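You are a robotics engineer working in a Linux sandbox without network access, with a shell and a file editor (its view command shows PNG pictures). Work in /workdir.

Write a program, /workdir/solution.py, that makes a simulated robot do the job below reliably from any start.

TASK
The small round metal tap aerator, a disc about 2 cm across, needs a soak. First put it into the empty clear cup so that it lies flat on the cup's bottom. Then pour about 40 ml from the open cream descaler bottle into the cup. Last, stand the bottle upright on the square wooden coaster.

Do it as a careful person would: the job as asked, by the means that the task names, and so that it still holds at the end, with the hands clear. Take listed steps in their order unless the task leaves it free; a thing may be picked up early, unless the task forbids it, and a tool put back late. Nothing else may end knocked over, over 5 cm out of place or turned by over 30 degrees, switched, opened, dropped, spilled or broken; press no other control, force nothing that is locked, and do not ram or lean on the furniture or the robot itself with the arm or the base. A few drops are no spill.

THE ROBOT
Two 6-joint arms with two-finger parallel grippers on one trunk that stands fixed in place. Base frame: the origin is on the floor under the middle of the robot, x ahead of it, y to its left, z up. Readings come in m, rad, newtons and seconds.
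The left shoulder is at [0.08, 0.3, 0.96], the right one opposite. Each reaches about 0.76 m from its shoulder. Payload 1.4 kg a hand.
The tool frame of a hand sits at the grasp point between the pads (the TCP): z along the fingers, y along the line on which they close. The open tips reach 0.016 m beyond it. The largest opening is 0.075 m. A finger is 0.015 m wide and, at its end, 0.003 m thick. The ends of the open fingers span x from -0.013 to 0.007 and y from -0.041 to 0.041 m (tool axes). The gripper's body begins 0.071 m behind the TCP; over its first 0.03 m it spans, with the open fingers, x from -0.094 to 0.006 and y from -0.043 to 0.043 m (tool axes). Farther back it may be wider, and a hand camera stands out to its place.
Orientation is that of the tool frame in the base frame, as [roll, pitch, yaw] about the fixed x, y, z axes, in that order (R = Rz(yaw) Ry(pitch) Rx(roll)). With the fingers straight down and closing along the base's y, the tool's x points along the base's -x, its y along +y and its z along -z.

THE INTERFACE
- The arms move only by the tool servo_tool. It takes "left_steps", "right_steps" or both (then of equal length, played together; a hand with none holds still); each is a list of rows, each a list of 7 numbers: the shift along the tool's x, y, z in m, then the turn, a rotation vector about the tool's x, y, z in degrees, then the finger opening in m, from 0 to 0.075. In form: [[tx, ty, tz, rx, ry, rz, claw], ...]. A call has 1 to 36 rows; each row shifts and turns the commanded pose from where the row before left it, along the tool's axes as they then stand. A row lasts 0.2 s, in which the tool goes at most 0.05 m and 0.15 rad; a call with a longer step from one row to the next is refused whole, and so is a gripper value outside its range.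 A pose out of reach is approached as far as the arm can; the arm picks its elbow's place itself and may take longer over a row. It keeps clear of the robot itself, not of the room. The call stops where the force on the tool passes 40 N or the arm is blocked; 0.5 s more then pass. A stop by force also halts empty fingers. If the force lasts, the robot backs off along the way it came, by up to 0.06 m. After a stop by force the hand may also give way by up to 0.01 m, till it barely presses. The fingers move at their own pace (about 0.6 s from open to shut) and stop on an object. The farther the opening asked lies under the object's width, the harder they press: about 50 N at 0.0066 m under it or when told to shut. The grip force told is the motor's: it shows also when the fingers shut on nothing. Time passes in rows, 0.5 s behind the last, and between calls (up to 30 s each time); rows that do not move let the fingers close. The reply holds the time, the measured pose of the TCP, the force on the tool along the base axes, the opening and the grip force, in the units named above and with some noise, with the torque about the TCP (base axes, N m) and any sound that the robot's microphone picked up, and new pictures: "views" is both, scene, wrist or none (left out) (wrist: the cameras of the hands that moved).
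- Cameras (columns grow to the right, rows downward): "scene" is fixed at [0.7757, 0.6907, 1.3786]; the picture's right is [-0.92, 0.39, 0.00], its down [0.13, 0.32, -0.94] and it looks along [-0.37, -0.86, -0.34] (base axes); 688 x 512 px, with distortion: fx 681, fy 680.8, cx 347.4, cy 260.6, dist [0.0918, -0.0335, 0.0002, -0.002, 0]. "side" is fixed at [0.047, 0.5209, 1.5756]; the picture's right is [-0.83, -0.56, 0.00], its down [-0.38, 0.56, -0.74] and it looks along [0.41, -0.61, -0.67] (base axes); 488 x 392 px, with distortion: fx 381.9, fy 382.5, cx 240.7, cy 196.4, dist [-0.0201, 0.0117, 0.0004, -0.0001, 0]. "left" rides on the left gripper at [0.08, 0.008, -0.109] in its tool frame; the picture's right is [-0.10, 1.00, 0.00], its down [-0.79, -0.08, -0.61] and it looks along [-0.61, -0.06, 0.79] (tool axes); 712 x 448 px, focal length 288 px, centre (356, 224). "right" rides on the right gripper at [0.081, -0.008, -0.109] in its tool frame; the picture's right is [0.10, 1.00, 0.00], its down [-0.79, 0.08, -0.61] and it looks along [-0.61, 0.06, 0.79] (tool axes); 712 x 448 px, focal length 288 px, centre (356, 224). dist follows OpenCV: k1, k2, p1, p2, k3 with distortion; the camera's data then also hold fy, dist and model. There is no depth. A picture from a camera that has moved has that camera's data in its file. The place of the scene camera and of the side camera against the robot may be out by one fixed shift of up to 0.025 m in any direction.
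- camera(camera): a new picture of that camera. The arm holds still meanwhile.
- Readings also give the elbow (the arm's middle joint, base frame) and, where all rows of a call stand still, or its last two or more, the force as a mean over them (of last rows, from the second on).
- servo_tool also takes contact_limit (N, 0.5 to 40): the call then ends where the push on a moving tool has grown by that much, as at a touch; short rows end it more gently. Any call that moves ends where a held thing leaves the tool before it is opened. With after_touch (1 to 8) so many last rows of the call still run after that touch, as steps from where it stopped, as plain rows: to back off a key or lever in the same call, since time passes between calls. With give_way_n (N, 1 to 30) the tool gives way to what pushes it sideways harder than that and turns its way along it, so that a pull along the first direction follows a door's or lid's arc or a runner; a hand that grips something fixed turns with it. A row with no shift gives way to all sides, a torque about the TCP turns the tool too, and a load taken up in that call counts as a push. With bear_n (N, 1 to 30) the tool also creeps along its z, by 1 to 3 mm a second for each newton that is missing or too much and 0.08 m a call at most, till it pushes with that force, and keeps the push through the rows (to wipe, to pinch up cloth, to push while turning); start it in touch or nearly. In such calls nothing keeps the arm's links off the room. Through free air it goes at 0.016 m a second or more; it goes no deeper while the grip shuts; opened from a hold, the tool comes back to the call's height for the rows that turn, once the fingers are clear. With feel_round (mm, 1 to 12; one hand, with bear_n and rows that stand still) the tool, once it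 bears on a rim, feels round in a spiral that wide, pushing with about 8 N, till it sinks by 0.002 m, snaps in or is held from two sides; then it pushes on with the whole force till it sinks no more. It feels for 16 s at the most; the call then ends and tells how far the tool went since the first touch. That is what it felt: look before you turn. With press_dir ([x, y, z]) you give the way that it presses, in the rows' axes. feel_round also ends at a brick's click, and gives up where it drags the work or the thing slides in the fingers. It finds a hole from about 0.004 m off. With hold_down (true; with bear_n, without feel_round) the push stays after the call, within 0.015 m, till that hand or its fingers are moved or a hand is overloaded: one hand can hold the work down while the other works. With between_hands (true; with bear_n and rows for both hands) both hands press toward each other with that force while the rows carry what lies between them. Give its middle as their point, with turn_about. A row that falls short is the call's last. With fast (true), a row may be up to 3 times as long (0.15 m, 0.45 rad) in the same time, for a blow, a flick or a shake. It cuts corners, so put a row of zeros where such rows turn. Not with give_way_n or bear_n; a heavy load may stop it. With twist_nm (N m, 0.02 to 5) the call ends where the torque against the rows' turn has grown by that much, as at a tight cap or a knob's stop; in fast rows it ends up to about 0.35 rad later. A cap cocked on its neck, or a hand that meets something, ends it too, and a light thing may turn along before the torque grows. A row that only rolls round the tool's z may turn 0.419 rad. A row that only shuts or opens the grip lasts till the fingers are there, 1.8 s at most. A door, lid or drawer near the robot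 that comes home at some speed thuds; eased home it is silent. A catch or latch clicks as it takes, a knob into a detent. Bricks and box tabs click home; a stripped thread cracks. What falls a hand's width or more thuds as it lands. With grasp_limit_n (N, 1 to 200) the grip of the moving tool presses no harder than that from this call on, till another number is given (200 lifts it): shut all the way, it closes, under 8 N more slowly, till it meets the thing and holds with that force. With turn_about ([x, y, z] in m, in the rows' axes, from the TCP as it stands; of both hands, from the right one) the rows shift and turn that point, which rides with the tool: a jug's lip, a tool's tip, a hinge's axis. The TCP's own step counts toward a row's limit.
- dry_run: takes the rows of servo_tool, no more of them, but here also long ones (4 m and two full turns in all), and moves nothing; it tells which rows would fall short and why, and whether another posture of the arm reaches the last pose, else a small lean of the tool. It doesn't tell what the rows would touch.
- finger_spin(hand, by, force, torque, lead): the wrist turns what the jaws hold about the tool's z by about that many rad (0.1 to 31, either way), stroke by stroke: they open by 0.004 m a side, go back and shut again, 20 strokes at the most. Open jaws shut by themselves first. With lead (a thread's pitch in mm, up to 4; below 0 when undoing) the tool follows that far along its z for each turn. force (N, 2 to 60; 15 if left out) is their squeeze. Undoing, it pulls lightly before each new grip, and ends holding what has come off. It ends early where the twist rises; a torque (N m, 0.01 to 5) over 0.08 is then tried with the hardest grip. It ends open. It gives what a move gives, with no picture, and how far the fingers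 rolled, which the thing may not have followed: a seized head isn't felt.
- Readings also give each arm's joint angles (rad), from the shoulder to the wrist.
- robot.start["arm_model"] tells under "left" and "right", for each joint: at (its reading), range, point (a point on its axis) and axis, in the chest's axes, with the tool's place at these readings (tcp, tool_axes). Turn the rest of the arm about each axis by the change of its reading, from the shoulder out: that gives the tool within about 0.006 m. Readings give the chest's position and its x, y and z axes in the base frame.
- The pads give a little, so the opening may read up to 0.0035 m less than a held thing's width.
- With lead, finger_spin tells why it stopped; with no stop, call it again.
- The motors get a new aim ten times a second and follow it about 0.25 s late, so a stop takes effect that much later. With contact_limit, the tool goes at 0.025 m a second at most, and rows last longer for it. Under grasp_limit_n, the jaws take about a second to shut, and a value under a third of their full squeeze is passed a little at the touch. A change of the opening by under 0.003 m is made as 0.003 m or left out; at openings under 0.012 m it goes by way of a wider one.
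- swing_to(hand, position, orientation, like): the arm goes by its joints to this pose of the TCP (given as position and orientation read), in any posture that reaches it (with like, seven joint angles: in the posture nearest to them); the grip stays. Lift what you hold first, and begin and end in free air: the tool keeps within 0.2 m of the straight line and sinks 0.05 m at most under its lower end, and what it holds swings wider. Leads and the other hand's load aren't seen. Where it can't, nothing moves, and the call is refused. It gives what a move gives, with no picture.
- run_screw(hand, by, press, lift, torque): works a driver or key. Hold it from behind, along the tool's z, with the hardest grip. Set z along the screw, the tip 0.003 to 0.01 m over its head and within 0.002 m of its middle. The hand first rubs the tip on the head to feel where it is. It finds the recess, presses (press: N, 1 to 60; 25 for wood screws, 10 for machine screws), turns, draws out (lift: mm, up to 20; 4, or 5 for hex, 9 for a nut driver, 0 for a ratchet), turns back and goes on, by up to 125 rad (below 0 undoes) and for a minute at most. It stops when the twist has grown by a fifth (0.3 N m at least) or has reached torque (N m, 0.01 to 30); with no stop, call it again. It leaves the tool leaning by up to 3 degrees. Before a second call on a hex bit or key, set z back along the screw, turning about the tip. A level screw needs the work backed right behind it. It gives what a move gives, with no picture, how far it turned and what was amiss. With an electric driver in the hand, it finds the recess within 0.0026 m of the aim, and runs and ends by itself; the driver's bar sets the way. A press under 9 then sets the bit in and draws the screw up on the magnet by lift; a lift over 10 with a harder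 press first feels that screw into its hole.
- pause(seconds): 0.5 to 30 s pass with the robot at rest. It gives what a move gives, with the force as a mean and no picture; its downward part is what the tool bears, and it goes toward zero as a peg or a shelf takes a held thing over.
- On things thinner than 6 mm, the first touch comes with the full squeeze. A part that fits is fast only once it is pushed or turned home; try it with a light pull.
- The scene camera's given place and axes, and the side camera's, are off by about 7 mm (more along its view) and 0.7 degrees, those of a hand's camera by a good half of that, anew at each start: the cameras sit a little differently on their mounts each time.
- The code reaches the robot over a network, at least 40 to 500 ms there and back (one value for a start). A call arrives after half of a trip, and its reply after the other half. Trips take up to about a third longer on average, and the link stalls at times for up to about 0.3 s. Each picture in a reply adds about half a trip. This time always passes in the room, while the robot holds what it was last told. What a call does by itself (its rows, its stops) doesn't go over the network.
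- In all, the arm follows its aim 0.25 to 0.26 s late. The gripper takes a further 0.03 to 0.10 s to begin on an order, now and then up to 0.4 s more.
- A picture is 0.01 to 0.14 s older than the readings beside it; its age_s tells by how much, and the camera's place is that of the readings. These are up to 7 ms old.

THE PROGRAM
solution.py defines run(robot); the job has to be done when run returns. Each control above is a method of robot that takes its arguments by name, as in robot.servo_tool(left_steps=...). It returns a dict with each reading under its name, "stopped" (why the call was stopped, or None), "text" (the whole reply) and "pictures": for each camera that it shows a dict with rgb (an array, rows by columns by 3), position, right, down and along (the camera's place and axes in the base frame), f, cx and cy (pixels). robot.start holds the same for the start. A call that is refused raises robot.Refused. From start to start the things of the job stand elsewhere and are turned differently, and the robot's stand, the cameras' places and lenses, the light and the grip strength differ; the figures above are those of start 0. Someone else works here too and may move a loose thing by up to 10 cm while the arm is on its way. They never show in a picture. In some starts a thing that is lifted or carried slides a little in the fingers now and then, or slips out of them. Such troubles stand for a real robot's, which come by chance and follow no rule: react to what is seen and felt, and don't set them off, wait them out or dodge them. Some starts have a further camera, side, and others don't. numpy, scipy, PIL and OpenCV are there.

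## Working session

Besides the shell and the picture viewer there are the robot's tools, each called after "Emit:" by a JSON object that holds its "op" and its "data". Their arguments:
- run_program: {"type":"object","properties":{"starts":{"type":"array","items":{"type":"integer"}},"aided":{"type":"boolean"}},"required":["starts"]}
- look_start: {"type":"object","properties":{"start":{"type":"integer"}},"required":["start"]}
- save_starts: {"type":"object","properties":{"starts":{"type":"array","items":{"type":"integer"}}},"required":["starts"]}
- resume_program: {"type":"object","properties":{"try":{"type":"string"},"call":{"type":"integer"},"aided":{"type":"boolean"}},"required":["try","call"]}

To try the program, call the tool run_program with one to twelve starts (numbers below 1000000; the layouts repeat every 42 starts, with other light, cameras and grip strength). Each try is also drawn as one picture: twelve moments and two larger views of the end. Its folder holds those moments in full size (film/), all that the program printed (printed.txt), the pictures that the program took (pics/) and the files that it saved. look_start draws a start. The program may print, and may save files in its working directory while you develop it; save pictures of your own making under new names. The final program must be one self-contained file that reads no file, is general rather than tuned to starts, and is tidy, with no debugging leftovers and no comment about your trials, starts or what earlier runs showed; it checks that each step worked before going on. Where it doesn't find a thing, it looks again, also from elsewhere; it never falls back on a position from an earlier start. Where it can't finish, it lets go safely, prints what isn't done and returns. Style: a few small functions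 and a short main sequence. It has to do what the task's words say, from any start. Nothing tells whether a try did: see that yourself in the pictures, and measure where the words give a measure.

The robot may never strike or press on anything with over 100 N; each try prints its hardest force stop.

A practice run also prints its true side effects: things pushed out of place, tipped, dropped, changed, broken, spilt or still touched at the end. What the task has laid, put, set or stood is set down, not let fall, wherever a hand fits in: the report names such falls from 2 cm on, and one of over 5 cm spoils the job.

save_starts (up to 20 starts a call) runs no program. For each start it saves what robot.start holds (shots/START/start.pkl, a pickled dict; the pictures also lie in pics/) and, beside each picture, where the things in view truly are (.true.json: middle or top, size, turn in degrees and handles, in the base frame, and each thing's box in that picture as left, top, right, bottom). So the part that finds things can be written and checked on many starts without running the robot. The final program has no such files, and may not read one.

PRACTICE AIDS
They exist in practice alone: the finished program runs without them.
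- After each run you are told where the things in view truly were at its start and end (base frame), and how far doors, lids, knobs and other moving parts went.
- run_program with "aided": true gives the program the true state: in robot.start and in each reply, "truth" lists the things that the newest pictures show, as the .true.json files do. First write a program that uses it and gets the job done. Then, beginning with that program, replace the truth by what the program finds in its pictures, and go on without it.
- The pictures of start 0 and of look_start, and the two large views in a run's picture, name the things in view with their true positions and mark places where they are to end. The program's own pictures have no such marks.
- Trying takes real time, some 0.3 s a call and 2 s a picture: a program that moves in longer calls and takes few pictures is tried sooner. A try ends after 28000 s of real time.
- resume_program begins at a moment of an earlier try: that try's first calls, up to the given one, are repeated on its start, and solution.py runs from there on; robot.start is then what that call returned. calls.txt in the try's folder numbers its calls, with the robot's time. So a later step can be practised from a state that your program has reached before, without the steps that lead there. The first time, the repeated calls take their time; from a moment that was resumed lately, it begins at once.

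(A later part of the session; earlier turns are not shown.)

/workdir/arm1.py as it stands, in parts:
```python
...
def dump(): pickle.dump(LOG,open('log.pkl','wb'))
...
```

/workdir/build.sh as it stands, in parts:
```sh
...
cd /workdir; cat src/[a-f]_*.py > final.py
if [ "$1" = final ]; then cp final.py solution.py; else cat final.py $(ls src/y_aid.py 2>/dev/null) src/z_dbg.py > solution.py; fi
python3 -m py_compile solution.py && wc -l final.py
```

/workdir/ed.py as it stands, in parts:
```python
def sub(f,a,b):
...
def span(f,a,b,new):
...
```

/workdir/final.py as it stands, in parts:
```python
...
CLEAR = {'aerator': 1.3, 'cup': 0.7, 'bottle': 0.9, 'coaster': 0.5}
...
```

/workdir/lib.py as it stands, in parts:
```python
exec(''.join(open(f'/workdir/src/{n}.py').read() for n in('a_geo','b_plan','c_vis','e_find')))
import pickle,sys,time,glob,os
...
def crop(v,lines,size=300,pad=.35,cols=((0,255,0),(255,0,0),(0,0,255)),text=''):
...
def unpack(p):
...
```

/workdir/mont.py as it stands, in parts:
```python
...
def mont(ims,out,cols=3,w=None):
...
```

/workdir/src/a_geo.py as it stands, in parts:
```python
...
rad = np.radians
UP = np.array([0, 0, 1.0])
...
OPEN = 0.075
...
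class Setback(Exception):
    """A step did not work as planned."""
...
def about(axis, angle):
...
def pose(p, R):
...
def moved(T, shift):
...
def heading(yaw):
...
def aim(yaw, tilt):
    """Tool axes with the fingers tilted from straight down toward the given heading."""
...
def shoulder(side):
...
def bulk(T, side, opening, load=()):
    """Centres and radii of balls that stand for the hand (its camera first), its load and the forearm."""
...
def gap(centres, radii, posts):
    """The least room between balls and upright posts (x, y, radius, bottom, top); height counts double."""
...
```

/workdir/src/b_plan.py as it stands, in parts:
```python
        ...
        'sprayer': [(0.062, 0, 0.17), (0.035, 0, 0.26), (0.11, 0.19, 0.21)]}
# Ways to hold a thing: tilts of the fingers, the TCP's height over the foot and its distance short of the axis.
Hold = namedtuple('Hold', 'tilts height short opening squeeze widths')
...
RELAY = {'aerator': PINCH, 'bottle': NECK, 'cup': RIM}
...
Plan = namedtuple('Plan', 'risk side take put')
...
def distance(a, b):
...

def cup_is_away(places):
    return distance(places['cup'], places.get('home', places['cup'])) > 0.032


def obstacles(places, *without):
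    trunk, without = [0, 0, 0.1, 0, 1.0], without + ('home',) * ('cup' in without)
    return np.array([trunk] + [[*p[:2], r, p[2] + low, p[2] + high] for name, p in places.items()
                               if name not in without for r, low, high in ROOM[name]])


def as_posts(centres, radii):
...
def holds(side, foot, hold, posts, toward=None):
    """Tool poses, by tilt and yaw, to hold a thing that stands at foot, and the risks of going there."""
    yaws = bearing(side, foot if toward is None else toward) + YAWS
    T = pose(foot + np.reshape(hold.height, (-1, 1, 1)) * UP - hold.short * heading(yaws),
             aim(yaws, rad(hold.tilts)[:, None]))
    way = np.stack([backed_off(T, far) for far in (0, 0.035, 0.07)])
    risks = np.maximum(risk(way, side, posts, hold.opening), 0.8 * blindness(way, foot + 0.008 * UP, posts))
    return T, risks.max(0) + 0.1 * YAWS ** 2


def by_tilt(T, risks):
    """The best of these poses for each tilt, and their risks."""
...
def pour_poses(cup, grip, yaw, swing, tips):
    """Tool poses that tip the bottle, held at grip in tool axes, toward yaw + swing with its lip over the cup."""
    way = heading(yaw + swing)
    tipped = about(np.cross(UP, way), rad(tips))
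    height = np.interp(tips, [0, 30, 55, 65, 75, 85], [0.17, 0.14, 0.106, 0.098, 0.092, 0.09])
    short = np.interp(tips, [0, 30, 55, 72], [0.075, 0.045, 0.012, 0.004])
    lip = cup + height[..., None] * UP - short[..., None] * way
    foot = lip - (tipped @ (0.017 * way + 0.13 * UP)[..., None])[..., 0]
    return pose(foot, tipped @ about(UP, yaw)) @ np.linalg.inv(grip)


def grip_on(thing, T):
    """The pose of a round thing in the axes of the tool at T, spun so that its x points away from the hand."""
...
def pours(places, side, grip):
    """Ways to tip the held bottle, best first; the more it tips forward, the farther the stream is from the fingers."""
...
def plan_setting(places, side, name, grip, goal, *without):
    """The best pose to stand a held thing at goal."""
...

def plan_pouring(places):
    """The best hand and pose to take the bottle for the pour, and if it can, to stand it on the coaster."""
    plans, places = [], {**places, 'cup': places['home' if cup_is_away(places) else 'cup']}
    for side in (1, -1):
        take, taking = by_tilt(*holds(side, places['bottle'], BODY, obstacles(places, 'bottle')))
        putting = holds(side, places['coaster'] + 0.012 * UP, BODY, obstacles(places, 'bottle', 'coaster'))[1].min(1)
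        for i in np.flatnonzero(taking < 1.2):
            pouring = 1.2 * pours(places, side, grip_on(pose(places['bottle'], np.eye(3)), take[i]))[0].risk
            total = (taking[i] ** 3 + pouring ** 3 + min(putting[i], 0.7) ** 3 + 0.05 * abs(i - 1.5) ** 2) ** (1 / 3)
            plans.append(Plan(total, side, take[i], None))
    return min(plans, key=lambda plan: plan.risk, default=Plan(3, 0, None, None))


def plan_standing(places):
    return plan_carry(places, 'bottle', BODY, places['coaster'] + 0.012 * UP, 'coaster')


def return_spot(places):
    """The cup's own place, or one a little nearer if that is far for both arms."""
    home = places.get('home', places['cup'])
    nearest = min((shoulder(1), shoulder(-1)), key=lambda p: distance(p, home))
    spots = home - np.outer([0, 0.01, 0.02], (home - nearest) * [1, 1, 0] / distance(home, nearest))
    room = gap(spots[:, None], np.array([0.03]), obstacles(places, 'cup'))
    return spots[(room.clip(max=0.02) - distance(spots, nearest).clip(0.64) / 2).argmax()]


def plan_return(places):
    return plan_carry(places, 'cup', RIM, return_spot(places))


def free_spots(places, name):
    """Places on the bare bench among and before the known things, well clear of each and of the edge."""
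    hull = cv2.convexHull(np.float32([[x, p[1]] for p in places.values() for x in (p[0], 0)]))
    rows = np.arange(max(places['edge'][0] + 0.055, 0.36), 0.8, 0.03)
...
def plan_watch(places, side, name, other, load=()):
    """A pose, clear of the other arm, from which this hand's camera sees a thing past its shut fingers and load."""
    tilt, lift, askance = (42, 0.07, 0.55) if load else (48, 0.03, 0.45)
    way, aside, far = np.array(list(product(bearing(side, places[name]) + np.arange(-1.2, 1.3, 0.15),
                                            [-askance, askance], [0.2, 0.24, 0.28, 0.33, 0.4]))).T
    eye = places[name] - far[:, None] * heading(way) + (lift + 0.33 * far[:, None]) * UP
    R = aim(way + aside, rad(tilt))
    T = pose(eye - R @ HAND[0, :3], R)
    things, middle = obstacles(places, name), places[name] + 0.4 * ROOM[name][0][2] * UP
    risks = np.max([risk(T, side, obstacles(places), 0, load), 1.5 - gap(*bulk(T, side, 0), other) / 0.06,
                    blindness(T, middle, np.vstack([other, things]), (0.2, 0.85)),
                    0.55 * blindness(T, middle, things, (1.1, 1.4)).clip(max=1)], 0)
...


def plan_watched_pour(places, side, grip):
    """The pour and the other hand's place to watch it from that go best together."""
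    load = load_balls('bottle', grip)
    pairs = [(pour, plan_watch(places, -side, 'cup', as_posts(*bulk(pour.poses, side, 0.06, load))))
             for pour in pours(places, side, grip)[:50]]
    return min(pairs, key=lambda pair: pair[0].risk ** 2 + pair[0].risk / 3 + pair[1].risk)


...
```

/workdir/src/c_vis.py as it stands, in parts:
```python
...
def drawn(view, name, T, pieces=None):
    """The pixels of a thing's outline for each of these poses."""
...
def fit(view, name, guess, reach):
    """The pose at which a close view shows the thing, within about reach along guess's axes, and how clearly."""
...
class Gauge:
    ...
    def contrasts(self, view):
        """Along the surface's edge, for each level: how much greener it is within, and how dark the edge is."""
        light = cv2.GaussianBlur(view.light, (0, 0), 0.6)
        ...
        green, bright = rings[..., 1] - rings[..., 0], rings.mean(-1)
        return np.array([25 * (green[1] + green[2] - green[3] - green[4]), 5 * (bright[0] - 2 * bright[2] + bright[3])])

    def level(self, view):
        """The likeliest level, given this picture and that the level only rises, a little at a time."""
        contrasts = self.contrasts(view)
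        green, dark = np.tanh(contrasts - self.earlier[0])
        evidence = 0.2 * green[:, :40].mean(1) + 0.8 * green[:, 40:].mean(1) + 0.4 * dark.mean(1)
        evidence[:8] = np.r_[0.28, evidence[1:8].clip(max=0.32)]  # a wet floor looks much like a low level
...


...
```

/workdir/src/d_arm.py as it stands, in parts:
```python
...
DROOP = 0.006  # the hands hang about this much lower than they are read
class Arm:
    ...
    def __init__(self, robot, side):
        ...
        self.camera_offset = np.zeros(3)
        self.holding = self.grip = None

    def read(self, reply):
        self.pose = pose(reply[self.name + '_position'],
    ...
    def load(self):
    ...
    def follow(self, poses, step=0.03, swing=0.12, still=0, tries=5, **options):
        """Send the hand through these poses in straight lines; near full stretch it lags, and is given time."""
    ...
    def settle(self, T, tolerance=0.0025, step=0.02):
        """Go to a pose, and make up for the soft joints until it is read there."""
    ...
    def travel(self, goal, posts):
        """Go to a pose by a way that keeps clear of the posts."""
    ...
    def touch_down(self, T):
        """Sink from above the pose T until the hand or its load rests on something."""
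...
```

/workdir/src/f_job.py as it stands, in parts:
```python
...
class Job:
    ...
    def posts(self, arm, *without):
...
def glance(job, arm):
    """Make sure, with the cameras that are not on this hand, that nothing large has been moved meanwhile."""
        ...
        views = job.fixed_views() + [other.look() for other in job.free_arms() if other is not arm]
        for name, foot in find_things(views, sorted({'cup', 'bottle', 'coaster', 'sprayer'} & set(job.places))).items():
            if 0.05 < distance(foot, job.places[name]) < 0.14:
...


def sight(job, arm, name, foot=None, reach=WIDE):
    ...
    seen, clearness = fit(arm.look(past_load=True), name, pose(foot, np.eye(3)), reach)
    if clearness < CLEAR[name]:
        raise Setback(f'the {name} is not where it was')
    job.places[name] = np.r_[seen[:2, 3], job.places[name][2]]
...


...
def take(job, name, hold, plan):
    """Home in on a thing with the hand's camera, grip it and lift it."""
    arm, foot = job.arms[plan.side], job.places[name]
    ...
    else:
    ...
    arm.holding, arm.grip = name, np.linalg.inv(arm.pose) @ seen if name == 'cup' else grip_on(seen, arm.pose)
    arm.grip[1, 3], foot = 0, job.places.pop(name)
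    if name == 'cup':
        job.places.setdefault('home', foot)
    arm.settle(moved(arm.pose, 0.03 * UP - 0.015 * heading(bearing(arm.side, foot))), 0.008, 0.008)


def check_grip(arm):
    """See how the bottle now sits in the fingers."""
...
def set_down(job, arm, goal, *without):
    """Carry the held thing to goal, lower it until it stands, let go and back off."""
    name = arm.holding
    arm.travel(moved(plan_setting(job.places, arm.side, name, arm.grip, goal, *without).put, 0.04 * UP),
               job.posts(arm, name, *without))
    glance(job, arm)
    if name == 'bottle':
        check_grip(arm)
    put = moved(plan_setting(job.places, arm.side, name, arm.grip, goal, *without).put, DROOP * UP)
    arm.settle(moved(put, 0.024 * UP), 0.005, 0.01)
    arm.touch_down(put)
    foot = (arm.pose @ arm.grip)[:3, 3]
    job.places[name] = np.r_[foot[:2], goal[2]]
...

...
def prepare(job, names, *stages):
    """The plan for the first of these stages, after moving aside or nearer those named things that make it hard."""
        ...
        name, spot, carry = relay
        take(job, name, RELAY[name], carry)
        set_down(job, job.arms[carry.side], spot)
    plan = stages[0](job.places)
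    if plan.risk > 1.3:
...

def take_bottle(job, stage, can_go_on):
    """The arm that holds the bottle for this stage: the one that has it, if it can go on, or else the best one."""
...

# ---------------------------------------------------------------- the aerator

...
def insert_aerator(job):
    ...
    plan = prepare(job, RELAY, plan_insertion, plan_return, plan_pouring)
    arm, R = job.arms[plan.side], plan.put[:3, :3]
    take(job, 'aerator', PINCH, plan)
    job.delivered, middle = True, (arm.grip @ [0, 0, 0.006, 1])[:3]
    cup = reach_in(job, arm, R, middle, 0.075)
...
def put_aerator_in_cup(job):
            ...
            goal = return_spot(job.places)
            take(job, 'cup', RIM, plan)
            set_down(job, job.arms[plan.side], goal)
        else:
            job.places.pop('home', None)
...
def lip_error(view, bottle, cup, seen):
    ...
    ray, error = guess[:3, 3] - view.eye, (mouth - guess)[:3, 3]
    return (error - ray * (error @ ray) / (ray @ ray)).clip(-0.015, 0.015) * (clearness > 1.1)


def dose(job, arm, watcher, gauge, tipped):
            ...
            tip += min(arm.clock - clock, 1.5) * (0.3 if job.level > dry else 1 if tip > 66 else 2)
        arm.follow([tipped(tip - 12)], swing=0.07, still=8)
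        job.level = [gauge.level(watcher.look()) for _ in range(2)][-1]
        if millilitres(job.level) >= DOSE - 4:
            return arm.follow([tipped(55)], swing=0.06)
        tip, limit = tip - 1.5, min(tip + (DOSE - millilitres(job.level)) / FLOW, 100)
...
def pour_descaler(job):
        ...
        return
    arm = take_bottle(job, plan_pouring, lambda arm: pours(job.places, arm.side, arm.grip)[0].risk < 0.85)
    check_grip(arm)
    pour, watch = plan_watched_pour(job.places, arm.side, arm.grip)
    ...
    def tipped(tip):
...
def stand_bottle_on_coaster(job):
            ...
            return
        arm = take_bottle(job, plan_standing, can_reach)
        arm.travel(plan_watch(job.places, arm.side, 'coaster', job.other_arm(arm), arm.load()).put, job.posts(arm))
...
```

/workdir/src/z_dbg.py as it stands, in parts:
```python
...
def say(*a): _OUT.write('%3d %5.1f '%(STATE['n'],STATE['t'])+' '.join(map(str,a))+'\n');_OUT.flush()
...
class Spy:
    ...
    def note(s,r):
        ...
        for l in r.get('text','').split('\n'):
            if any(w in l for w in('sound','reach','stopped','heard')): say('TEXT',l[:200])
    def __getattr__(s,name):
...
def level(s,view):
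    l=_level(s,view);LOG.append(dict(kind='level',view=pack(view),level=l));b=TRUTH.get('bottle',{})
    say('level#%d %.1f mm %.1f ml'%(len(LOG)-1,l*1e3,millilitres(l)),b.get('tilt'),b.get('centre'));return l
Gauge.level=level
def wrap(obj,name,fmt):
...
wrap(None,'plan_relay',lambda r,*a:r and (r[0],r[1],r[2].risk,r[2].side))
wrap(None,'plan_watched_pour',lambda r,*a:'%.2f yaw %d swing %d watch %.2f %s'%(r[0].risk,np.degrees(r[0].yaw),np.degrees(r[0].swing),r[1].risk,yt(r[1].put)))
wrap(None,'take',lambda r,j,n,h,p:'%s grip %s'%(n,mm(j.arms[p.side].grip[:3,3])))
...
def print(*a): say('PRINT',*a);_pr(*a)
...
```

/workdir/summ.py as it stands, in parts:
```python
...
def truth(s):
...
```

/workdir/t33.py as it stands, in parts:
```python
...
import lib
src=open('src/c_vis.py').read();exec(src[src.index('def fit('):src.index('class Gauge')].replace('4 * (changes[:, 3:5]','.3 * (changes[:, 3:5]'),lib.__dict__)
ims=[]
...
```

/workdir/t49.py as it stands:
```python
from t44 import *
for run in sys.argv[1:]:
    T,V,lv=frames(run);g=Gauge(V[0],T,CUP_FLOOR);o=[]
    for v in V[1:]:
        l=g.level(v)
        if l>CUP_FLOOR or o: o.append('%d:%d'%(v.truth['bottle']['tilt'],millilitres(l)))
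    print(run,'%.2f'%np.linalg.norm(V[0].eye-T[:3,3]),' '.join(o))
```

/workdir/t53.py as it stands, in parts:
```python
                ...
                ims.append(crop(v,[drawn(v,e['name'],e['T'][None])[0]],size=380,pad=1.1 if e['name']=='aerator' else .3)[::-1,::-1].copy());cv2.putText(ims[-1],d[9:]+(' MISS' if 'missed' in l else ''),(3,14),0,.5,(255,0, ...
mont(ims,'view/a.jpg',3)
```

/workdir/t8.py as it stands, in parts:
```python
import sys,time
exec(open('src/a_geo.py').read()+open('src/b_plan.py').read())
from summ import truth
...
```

```bash
cd /workdir; cat > /tmp/e2.py <<'E'
import sys;sys.path.insert(0,'/workdir')
from ed import *
span('b_plan.py',"# Ways to hold a thing","RELAY =",'''# Ways to hold a thing: tilts of the fingers, and for each the TCP's height over the foot and distance short of the axis.
Hold = namedtuple('Hold', 'tilts height short opening squeeze widths')
PINCH = Hold(np.arange(20, 56, 2.5), 0.019, np.linspace(0.002, 0.007, 15), 0.045, 20, (0.009, 0.025))
IN_CUP = Hold(np.arange(20, 33, 2.5), 0.052, 0, 0.03, 0, None)
NECK = Hold(np.arange(60, 97, 4), 0.122, 0.003, 0.065, 40, (0.032, 0.042))
BODY = Hold(np.arange(62, 79, 4), [0.06, 0.061, 0.067, 0.075, 0.084], 0.002, OPEN, 40, (0.053, 0.064))
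RIM = Hold(np.arange(42, 71, 4), [0.046] * 5 + [0.05, 0.056, 0.059], [0.002] * 7 + [0.008], OPEN, 10, (0.05, 0.062))
''')
sub('b_plan.py',"""    T = pose(foot + np.reshape(hold.height, (-1, 1, 1)) * UP - hold.short * heading(yaws),
             aim(yaws, rad(hold.tilts)[:, None]))
""","""    height, short = (np.reshape(value, (-1, 1, 1)) for value in (hold.height, hold.short))
    T = pose(foot + height * UP - short * heading(yaws), aim(yaws, rad(hold.tilts)[:, None]))
""")
sub('b_plan.py',"[0.17, 0.14, 0.106, 0.098, 0.092, 0.09])","[0.17, 0.14, 0.106, 0.098, 0.092, 0.09]) + 0.014 * (abs(swing) - 0.9)")
span('b_plan.py',"def plan_pouring","def plan_standing",'''def plan_pouring(places, watched=False):
    """The best hand and pose to take the bottle for the pour, and if it can, to stand it on the coaster."""
    plans, places = [], {**places, 'cup': return_spot(places) if cup_is_away(places) else places['cup']}
    for side in (1, -1):
        take, taking = by_tilt(*holds(side, places['bottle'], BODY, obstacles(places, 'bottle')))
        putting = holds(side, places['coaster'] + 0.012 * UP, BODY, obstacles(places, 'bottle', 'coaster'))[1].min(1)
        for i in np.flatnonzero(taking < 1.2):
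            grip, watching = grip_on(pose(places['bottle'], np.eye(3)), take[i]), 0
            pour = pours(places, side, grip)[0]
            if watched:
                pour, watch = plan_watched_pour({k: p for k, p in places.items() if k != 'bottle'}, side, grip)
                watching = 0.8 * watch.risk ** 2
            cubes = taking[i] ** 3 + (1.2 * pour.risk) ** 3 + min(putting[i], 0.7) ** 3
            plans.append(Plan((cubes + watching + 0.05 * (i - 1.5) ** 2) ** (1 / 3), side, take[i], None))
    return min(plans, key=lambda plan: plan.risk, default=Plan(3, 0, None, None))


''')
sub('b_plan.py',"""    pairs = [(pour, plan_watch(places, -side, 'cup', as_posts(*bulk(pour.poses, side, 0.06, load))))
             for pour in pours(places, side, grip)[:50]]
""","""    ways = pours(places, side, grip)
    pairs = [(pour, plan_watch(places, -side, 'cup', as_posts(*bulk(pour.poses, side, 0.06, load))))
             for pour in ways[:1] + [pour for pour in ways[1:40] if pour.risk < 0.9]]
""")
span('b_plan.py',"def cup_is_away","def obstacles","")
span('b_plan.py',"def return_spot","def plan_return",'''def return_spot(places):
    """The cup's own place, or one a little nearer if that is far for both arms."""
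    home = places.get('home', places['cup'])
    nearest = min((shoulder(1), shoulder(-1)), key=lambda p: distance(p, home))
    far = distance(home, nearest)
    spots = home - np.outer([0, 0.5, 1], (home - nearest) * [1, 1, 0] / far * np.clip(far - 0.7, 0.02, 0.032))
    room = gap(spots[:, None], np.array([0.03]), obstacles(places, 'cup'))
    return spots[(room.clip(max=0.02) - distance(spots, nearest).clip(0.64) / 2).argmax()]


def cup_is_away(places):
    cup = places['cup']
    return distance(cup, places.get('home', cup)) > 0.032 and distance(cup, return_spot(places)) > 0.01


''')
sub('b_plan.py',"(42, 0.07, 0.55) if load","(37, 0.07, 0.55) if load")
# gauge
sub('c_vis.py','''        """Along the surface's edge, for each level: how much greener it is within, and how dark the edge is."""''','''        """Along the surface's edge, for each level: how much greener it is within, how dark the edge is, the light."""''')
sub('c_vis.py',"""        return np.array([25 * (green[1] + green[2] - green[3] - green[4]), 5 * (bright[0] - 2 * bright[2] + bright[3])])
""","""        return np.array([25 * (green[1] + green[2] - green[3] - green[4]),
                         5 * (bright[0] - 2 * bright[2] + bright[3]), bright.min(0)])
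""")
sub('c_vis.py',"""        green, dark = np.tanh(contrasts - self.earlier[0])
""","""        change = contrasts - self.earlier[0]
        green, dark = np.tanh(change[:2]) * (abs(change[2]) < 0.5)  # a hand in the way changes the light much more
""")
# arm
sub('d_arm.py',"        self.holding = self.grip = None\n","        self.holding = self.grip = None\n        self.droop = DROOP  # as last seen at a grip\n")
# job
sub('f_job.py',"sorted({'cup', 'bottle', 'coaster', 'sprayer'} & set(job.places))","sorted({'cup', 'bottle', 'coaster'} & set(job.places))")
sub('f_job.py',"""    if clearness < CLEAR[name]:
        raise Setback(f'the {name} is not where it was')""","""    if clearness < CLEAR[name] * (1.4 if np.max(reach) < 0.015 else 1):  # a closer look has to be clearer
        raise Setback(f'the {name} is not where it was')""")
sub('f_job.py','grip it and lift it."""','grip it and lift it; gives the arm."""')
sub('f_job.py',"""    arm.grip[1, 3], foot = 0, job.places.pop(name)
""","""    foot = job.places.pop(name)
    arm.grip[1, 3], arm.droop = 0, seen[2, 3] - foot[2]
""")
sub('f_job.py',"""0.008, 0.008)
""","""0.008, 0.008)
    return arm
""")
sub('f_job.py',"""    name = arm.holding
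    arm.travel(moved(plan_setting(job.places, arm.side, name, arm.grip, goal, *without).put, 0.04 * UP),
               job.posts(arm, name, *without))
    glance(job, arm)
    if name == 'bottle':
        check_grip(arm)
    put = moved(plan_setting(job.places, arm.side, name, arm.grip, goal, *without).put, DROOP * UP)
    arm.settle(moved(put, 0.024 * UP), 0.005, 0.01)
    arm.touch_down(put)
""","""    def over(height):
        return moved(plan_setting(job.places, arm.side, name, arm.grip, goal, *without).put, (arm.droop + height) * UP)

    name = arm.holding
    arm.travel(over(0.04), job.posts(arm, name, *without))
    glance(job, arm)
    if name == 'bottle':
        check_grip(arm)
    arm.settle(over(0.02), 0.005, 0.01)
    arm.touch_down(over(0))
""")
sub('f_job.py',"""        take(job, name, RELAY[name], carry)
        set_down(job, job.arms[carry.side], spot)
""","""        set_down(job, take(job, name, RELAY[name], carry), spot)
""")
span('f_job.py',"def take_bottle","# ---------------------------------------------------------------- the aerator",'''def with_bottle(job, can_go_on):
    """The arm that holds the bottle by its body, if it can go on with that grip."""
    for arm in job.arms.values():
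        if arm.holding == 'bottle' and arm.width > BODY.widths[0] and can_go_on(arm):
            return arm


''')
sub('f_job.py',"""    arm, R = job.arms[plan.side], plan.put[:3, :3]
    take(job, 'aerator', PINCH, plan)
""","""    arm, R = take(job, 'aerator', PINCH, plan), plan.put[:3, :3]
""")
sub('f_job.py',"""            take(job, 'cup', RIM, plan)
            set_down(job, job.arms[plan.side], goal)
""","""            set_down(job, take(job, 'cup', RIM, plan), goal)
""")
sub('f_job.py',"""    return (error - ray * (error @ ray) / (ray @ ray)).clip(-0.015, 0.015) * (clearness > 1.1)
""","""    faces_camera = -ray @ guess[:3, 2] > 0.55 * np.linalg.norm(ray)
    return (error - ray * (error @ ray) / (ray @ ray)).clip(-0.01, [0.01, 0.01, 0.003]) * (faces_camera and clearness > 1.6)
""")
sub('f_job.py',"""        arm.follow([tipped(tip - 12)], swing=0.07, still=8)
""","""        arm.follow([moved(tipped(tip - 10), 0.008 * UP)], swing=0.06, still=8)  # the hand sinks as it turns back
""")
sub('f_job.py',"return arm.follow([tipped(55)], swing=0.06)","return arm.follow([moved(tipped(55), 0.008 * UP)], swing=0.06)")
sub('f_job.py',"""    arm = take_bottle(job, plan_pouring, lambda arm: pours(job.places, arm.side, arm.grip)[0].risk < 0.85)
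""","""    arm = with_bottle(job, lambda arm: pours(job.places, arm.side, arm.grip)[0].risk < 0.85)
    if not arm:
        prepare(job, ['bottle'], plan_pouring)
        arm = take(job, 'bottle', BODY, plan_pouring(job.places, watched=True))
""")
sub('f_job.py',"arm = take_bottle(job, plan_standing, can_reach)","arm = with_bottle(job, can_reach) or take(job, 'bottle', BODY, prepare(job, ['bottle'], plan_standing))")
sub('z_dbg.py',"""            if any(w in l for w in('sound','reach','stopped','heard')): say('TEXT',l[:200])""","""            if any(w in l for w in('sound','reach','stopped','heard')): say('TEXT',l[:120],r.get('left_contact_force'),r.get('right_contact_force'))""")
sub('z_dbg.py',"b.get('tilt'),b.get('centre'));return l","b.get('tilt'),b.get('centre'),['%.2f'%np.degrees(np.arccos((T@a.grip)[2,2])) for a in JOB.arms.values() if a.holding for T in(a.command,a.pose)]);return l")
sub('z_dbg.py',"wrap(None,'plan_watched_pour',lambda r,*a:","wrap(None,'plan_watched_pour',lambda r,*a:")
E
python3 /tmp/e2.py && ./build.sh; python3 t49.py 045s19 045s0 045s12 045s2 045s20 045s21 045s24 045s25 045s28 045s6 045s8 | cut -c1-200
cat > t56.py <<'E'
from lib import *
for d in sorted(glob.glob('runs/04[45]*')):
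    L=pickle.load(open(d+'/log.pkl','rb'));E=[e for e in L if e.get('name')=='coaster' and np.max(e['reach'])==.04 and e['reach'][2]>.01]
    for e in E:
        v=unpack(e['view']);t=v.truth['coaster']['centre'];o=d[5:]
        for reach in((.04,.04,.03),(.07,.07,.035)):
            t0=time.time();T,c=fit(v,'coaster',e['guess'],reach);o+=' | %.2f %s %.0fs'%(c,((T[:3,3]-[*t[:2],.9])*1e3).round(),time.time()-t0)
        print(o)
E
python3 t56.py
```

```text
1231 final.py
045s19 0.45 66:3 66:0 76:0 65:31 65:31
045s0 0.36 81:0 81:0 82:7 83:7 83:21 83:21 84:23 84:23 85:24 85:28 86:39 76:41 76:41
045s12 0.30 82:3 82:3 82:19 83:18 83:19 84:24 84:29 84:28 84:29 85:29 85:34 85:35 85:41 75:46 75:46
045s2 0.27 79:10 79:15 80:23 80:28 81:34 81:37 82:41 72:48 72:48
045s20 0.43 83:0 83:0 84:9 84:10 84:10 85:12 85:16 85:16 85:22 85:22 86:25 86:24 86:28 87:26 87:26 87:29 87:29 87:33 88:34 88:39 78:44 78:43
045s21 0.43 81:1 82:7 82:10 82:21 83:24 83:28 84:28 84:35 85:42 74:44 74:44
045s24 0.32 80:0 80:0 81:0 81:16 81:16 82:18 82:20 82:21 83:24 83:26 84:27 84:29 84:35 84:39 75:43 75:43
045s25 0.32 80:0 80:9 80:9 81:23 81:24 81:24 82:24 82:26 82:27 82:30 82:39 72:40 72:40
045s28 0.28 77:0 78:3 78:7 79:7 79:19 79:21 80:26 80:28 81:28 81:38 71:41 71:41
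045s6 0.35 80:2 80:2 81:2 81:26 82:29 82:33 82:33 83:42 72:48 72:48
045s8 0.37 80:7 81:7 81:22 81:24 82:26 82:27 82:28 82:28 83:29 83:29 83:31 83:30 84:29 84:44 73:49 73:50
044_start9 | 3.27 [ 6.  4. -1.] 2s | 3.27 [ 6.  4. -1.] 7s
045_start0 | 3.23 [0. 8. 2.] 2s | 3.23 [0. 8. 2.] 5s
045_start12 | 3.07 [-2. -5. -8.] 1s | 3.07 [-2. -5. -8.] 4s
045_start19 | 1.72 [ 22. -36.  15.] 1s | 1.77 [ 35. -43.  11.] 5s
045_start19 | 2.45 [12.  3. -1.] 2s | 2.45 [12.  3. -1.] 5s
045_start2 | 2.63 [-8. -7. -4.] 1s | 2.63 [-8. -7. -3.] 4s
045_start20 | 2.33 [-3. 22. -3.] 1s | 2.97 [  9.  14. -15.] 2s
045_start20 | 1.79 [-4.  6. 14.] 1s | 2.38 [-74.  15.  -2.] 4s
045_start21 | 2.85 [ 1.  0. -3.] 1s | 2.85 [ 1.  0. -3.] 5s
045_start24 | 2.39 [ 1. -3. -5.] 1s | 2.39 [ 1. -3. -5.] 4s
045_start25 | 3.09 [-0. -0.  6.] 1s | 3.09 [-0. -0.  6.] 4s
045_start28 | 2.20 [-4. 17.  7.] 1s | 2.52 [-67.  27. -13.] 4s
045_start28 | 2.95 [-1.  8. -9.] 1s | 2.98 [  1.   6. -12.] 4s
045_start6 | 1.93 [-15.  18.   1.] 1s | 1.94 [-16.  19.   1.] 5s
045_start8 | 2.64 [-0. -5.  2.] 1s | 2.64 [-0. -5.  2.] 6s
```

```bash
cd /workdir; cat > t57.py <<'E'
from lib import *
ims=[];D=[]
for d in sorted(glob.glob('runs/04[45]*')+glob.glob('runs/019*')):
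    if not os.path.exists(d+'/log.pkl'): continue
    L=pickle.load(open(d+'/log.pkl','rb'))
    for e in L:
        if e.get('name')=='coaster' and e['kind']=='fit' and np.ndim(e['reach']) and e['reach'][2]>.01: D.append((d[5:],e))
pickle.dump(D,open('/tmp/coa.pkl','wb'))
for n,e in D:
    v=unpack(e['view']);t=v.truth['coaster'];Tt=pose(np.r_[t['centre'][:2],.9],about(UP,rad(t['yaw'])));b=drawn(v,'coaster',Tt[None])[0]
    im=crop(v,[drawn(v,'coaster',e['T'][None])[0][::3],np.array([b.min(0),b.max(0)])],size=250,pad=.12)[::-1,::-1].copy();ims.append(cv2.putText(im,'%s %.2f'%(n,e['c']),(3,14),0,.5,(255,0,0),2))
mont(ims,'view/a.jpg',6)
E
python3 t57.py
```

```text
(no output)
```

View /workdir/view/a.jpg

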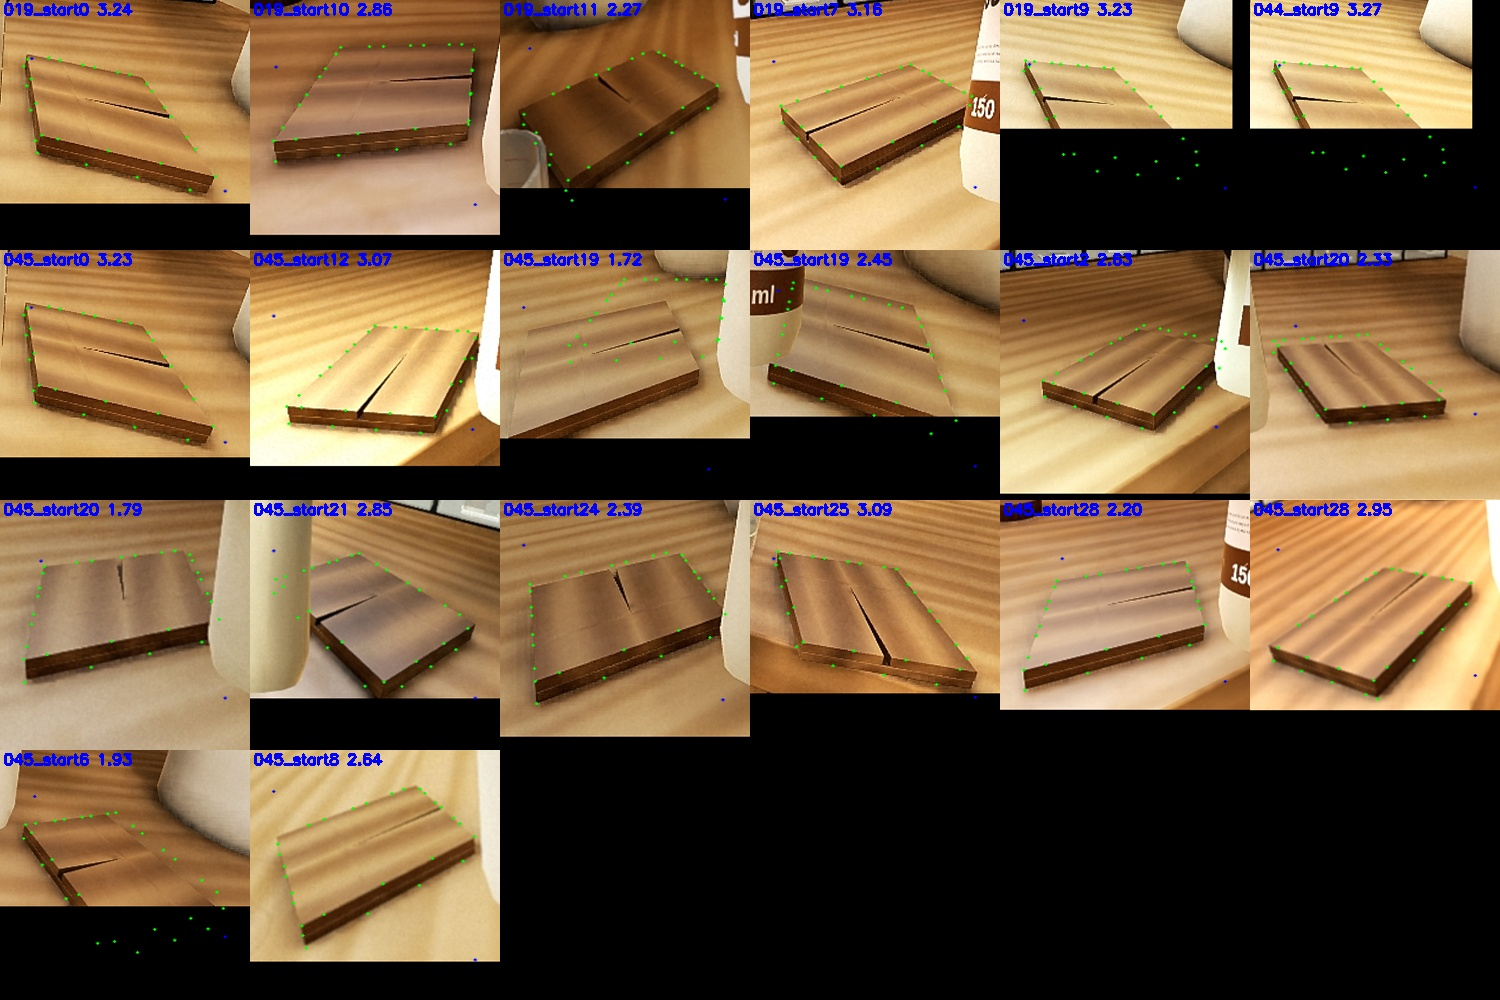

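```bash
cd /workdir; ls; wc -l src/*; cat build.sh; cat src/a_geo.py
```

```text
__pycache__
arm1.py
build.sh
core.py
ed.py
exp1.py
exp2.py
exp3.py
exp4.py
exp5.py
exp6.py
exp7.py
final.py
kin.py
lib.py
lib0.py
model.py
mont.py
pics
poke_exp.py
runs
setw.py
shots
so.sh
solution.py
src
src_bak_1243
src_bak_1430
start0
summ.py
surveys.pkl
t1.py
t10.py
t11.py
t12.py
t13.py
t14.py
t15.py
t16.py
t17.py
t18.py
t19.py
t2.py
t20.py
t21.py
t22.py
t23.py
t24.py
t25.py
t26.py
t27.py
t28.py
t29.py
t3.py
t30.py
t31.py
t32.py
t33.py
t34.py
t35.py
t36.py
t37.py
t38.py
t39.py
t4.py
t40.py
t41.py
t42.py
t43.py
t44.py
t45.py
t46.py
t47.py
t48.py
t49.py
t5.py
t50.py
t51.py
t52.py
t53.py
t54.py
t55.py
t56.py
t57.py
t6.py
t7.py
t8.py
t9.py
view
vis0.py
  133 src/a_geo.py
  239 src/b_plan.py
  217 src/c_vis.py
  111 src/d_arm.py
  103 src/e_find.py
  428 src/f_job.py
   79 src/z_dbg.py
 1310 total
#!/bin/bash
cd /workdir; cat src/[a-f]_*.py > final.py
if [ "$1" = final ]; then cp final.py solution.py; else cat final.py $(ls src/y_aid.py 2>/dev/null) src/z_dbg.py > solution.py; fi
python3 -m py_compile solution.py && wc -l final.py
"""Put the aerator into the cup, pour 40 ml of descaler over it and stand the bottle on the coaster."""
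import re
from collections import namedtuple
from itertools import product

import cv2
import numpy as np
from scipy import ndimage
from scipy.optimize import least_squares
from scipy.spatial.transform import Rotation

rad = np.radians
UP = np.array([0, 0, 1.0])
BENCH = 0.9
OPEN = 0.075
CUP_FLOOR = 0.004
DOSE = 40
FLOW = 7.6  # ml that leave the bottle for each further degree of tipping


class Setback(Exception):
    """A step did not work as planned."""


# ---------------------------------------------------------------- geometry

def turn(vector):
    vector = np.array(vector, float)
    return Rotation.from_rotvec(vector.reshape(-1, 3)).as_matrix().reshape(vector.shape[:-1] + (3, 3))


def about(axis, angle):
    return turn(np.asarray(angle)[..., None] * np.asarray(axis))


def rotation_vector(R):
    return Rotation.from_matrix(R).as_rotvec()


def pose(p, R):
    T = np.zeros(np.broadcast_shapes(np.shape(p)[:-1], R.shape[:-2]) + (4, 4))
    T[..., :3, :3], T[..., :3, 3], T[..., 3, 3] = R, p, 1
    return T


def moved(T, shift):
    return pose(T[..., :3, 3] + shift, T[..., :3, :3])


def carried(T, points):
    return points @ np.swapaxes(T[..., :3, :3], -1, -2) + T[..., None, :3, 3]


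def heading(yaw):
    return np.stack([np.cos(yaw), np.sin(yaw), 0 * yaw], -1)


def aim(yaw, tilt):
    """Tool axes with the fingers tilted from straight down toward the given heading."""
    return about(UP, yaw) @ about([0, 1, 0], np.pi - np.asarray(tilt))


def between(A, B, count):
    """Evenly spaced poses after A, up to B."""
    part = np.arange(1, count + 1)[:, None] / count
    swing = rotation_vector(A[:3, :3].T @ B[:3, :3])
    return pose(A[:3, 3] + part * (B - A)[:3, 3], A[:3, :3] @ turn(part * swing))


def shoulder(side):
    return np.array([0.06, 0.3 * side, 0.96])


def bearing(side, p):
    return np.arctan2(*(p - shoulder(side))[1::-1])


# ---------------------------------------------------------------- the arm's reach and bulk

UPPER_ARM, FOREARM = 0.264, 0.2522
JOINT_LOW = np.array([-2.5, -1.5, -1.0, -1.536, -1.536, -2.06])
JOINT_HIGH = np.array([2.5, 2.05, 3.05, 1.536, 1.536, 2.06])
# Balls (x, y, z, radius) in tool axes; a finger's y counts from its pad.
FINGER = np.array([[-3, 1, 8, 8], [-8, 2, -12, 11], [-6, 8, -38, 13], [-32, 6, -38, 14],
                   [-70, 8, -58, 17], [-15, 12, -60, 17]]) / 1000
HAND = np.array([[80, 0, -109, 18], [45, 0, -120, 12], [-15, 25, -85, 24], [-15, -25, -85, 24],
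                 [-73, 25, -85, 24], [-73, -25, -85, 24], [-44, 0, -130, 40], [-44, 0, -180, 45],
                 [-85, 0, -170, 40]]) / 1000


def posture(T, side):
    """Joint angles for tool poses, the span from shoulder to wrist, and points along the arm."""
    R = T[..., :3, :3]
    centre = T[..., :3, 3] - R @ [0.044, 0, 0.1663] - shoulder(side)
    yaw = np.arctan2(centre[..., 1], centre[..., 0])
    M = about(UP, -yaw) @ R
    pitch = np.arctan2(M[..., 0, 2], M[..., 2, 2]) % (2 * np.pi)
    out = np.hypot(centre[..., 0], centre[..., 1]) - 0.02 - 0.074 * np.sin(pitch)
    up = centre[..., 2] - 0.074 * np.cos(pitch)
    span = np.hypot(out, up)
    bend = np.arccos(np.clip((span ** 2 - UPPER_ARM ** 2 - FOREARM ** 2) / (2 * UPPER_ARM * FOREARM), -1, 1))
    lean = np.arctan2(out, up) - np.arctan2(FOREARM * np.sin(bend), UPPER_ARM + FOREARM * np.cos(bend))
    joints = np.stack([yaw, lean, bend + 0.24, pitch - lean - bend - 0.24, np.arcsin(M[..., 1, 2].clip(-1, 1)),
                       np.arctan2(M[..., 1, 0], M[..., 1, 1])], -1)
    part = np.linspace(0, 1, 5)
    radial = 0.02 + np.multiply.outer(UPPER_ARM * np.sin(lean), 1 - part) + np.multiply.outer(out, part)
    height = np.multiply.outer(UPPER_ARM * np.cos(lean), 1 - part) + np.multiply.outer(up, part)
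    return joints, span, shoulder(side) + radial[..., None] * heading(yaw)[..., None, :] + height[..., None] * UP


def bulk(T, side, opening, load=()):
    """Centres and radii of balls that stand for the hand (its camera first), its load and the forearm."""
    finger = FINGER + [0, opening / 2, 0, 0]
    balls = np.vstack([HAND, finger, finger * [1, -1, 1, 1], np.reshape(load, (-1, 4))])
    return np.concatenate([carried(T, balls[:, :3]), posture(T, side)[2]], -2), np.r_[balls[:, 3], [0.042] * 5]


def gap(centres, radii, posts):
    """The least room between balls and upright posts (x, y, radius, bottom, top); height counts double."""
    x, y, z = np.moveaxis(centres[..., None, :], -1, 0)
    aside = np.hypot(x - posts[:, 0], y - posts[:, 1]) - posts[:, 2] - radii[:, None]
    above = 2 * (np.maximum(z - posts[:, 4], posts[:, 3] - z) - radii[:, None])
    return np.maximum(aside, above).min((-1, -2))


def risk(T, side, posts, opening=OPEN, load=()):
    """How near tool poses come to a collision or to the arm's limits: 0 is at ease, from 1 on it can't be done."""
    joints, span, _ = posture(T, side)
    centres, radii = bulk(T, side, opening, load)
    return np.max([1 - gap(centres, radii, posts) / 0.035,
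                   1 - (centres[..., 0, 2] - BENCH - 0.014) / 0.02,
                   1 - np.minimum(joints - JOINT_LOW, JOINT_HIGH - joints).min(-1) / 0.15,
                   (span - 0.48) / 0.036, 0 * span], 0)
```

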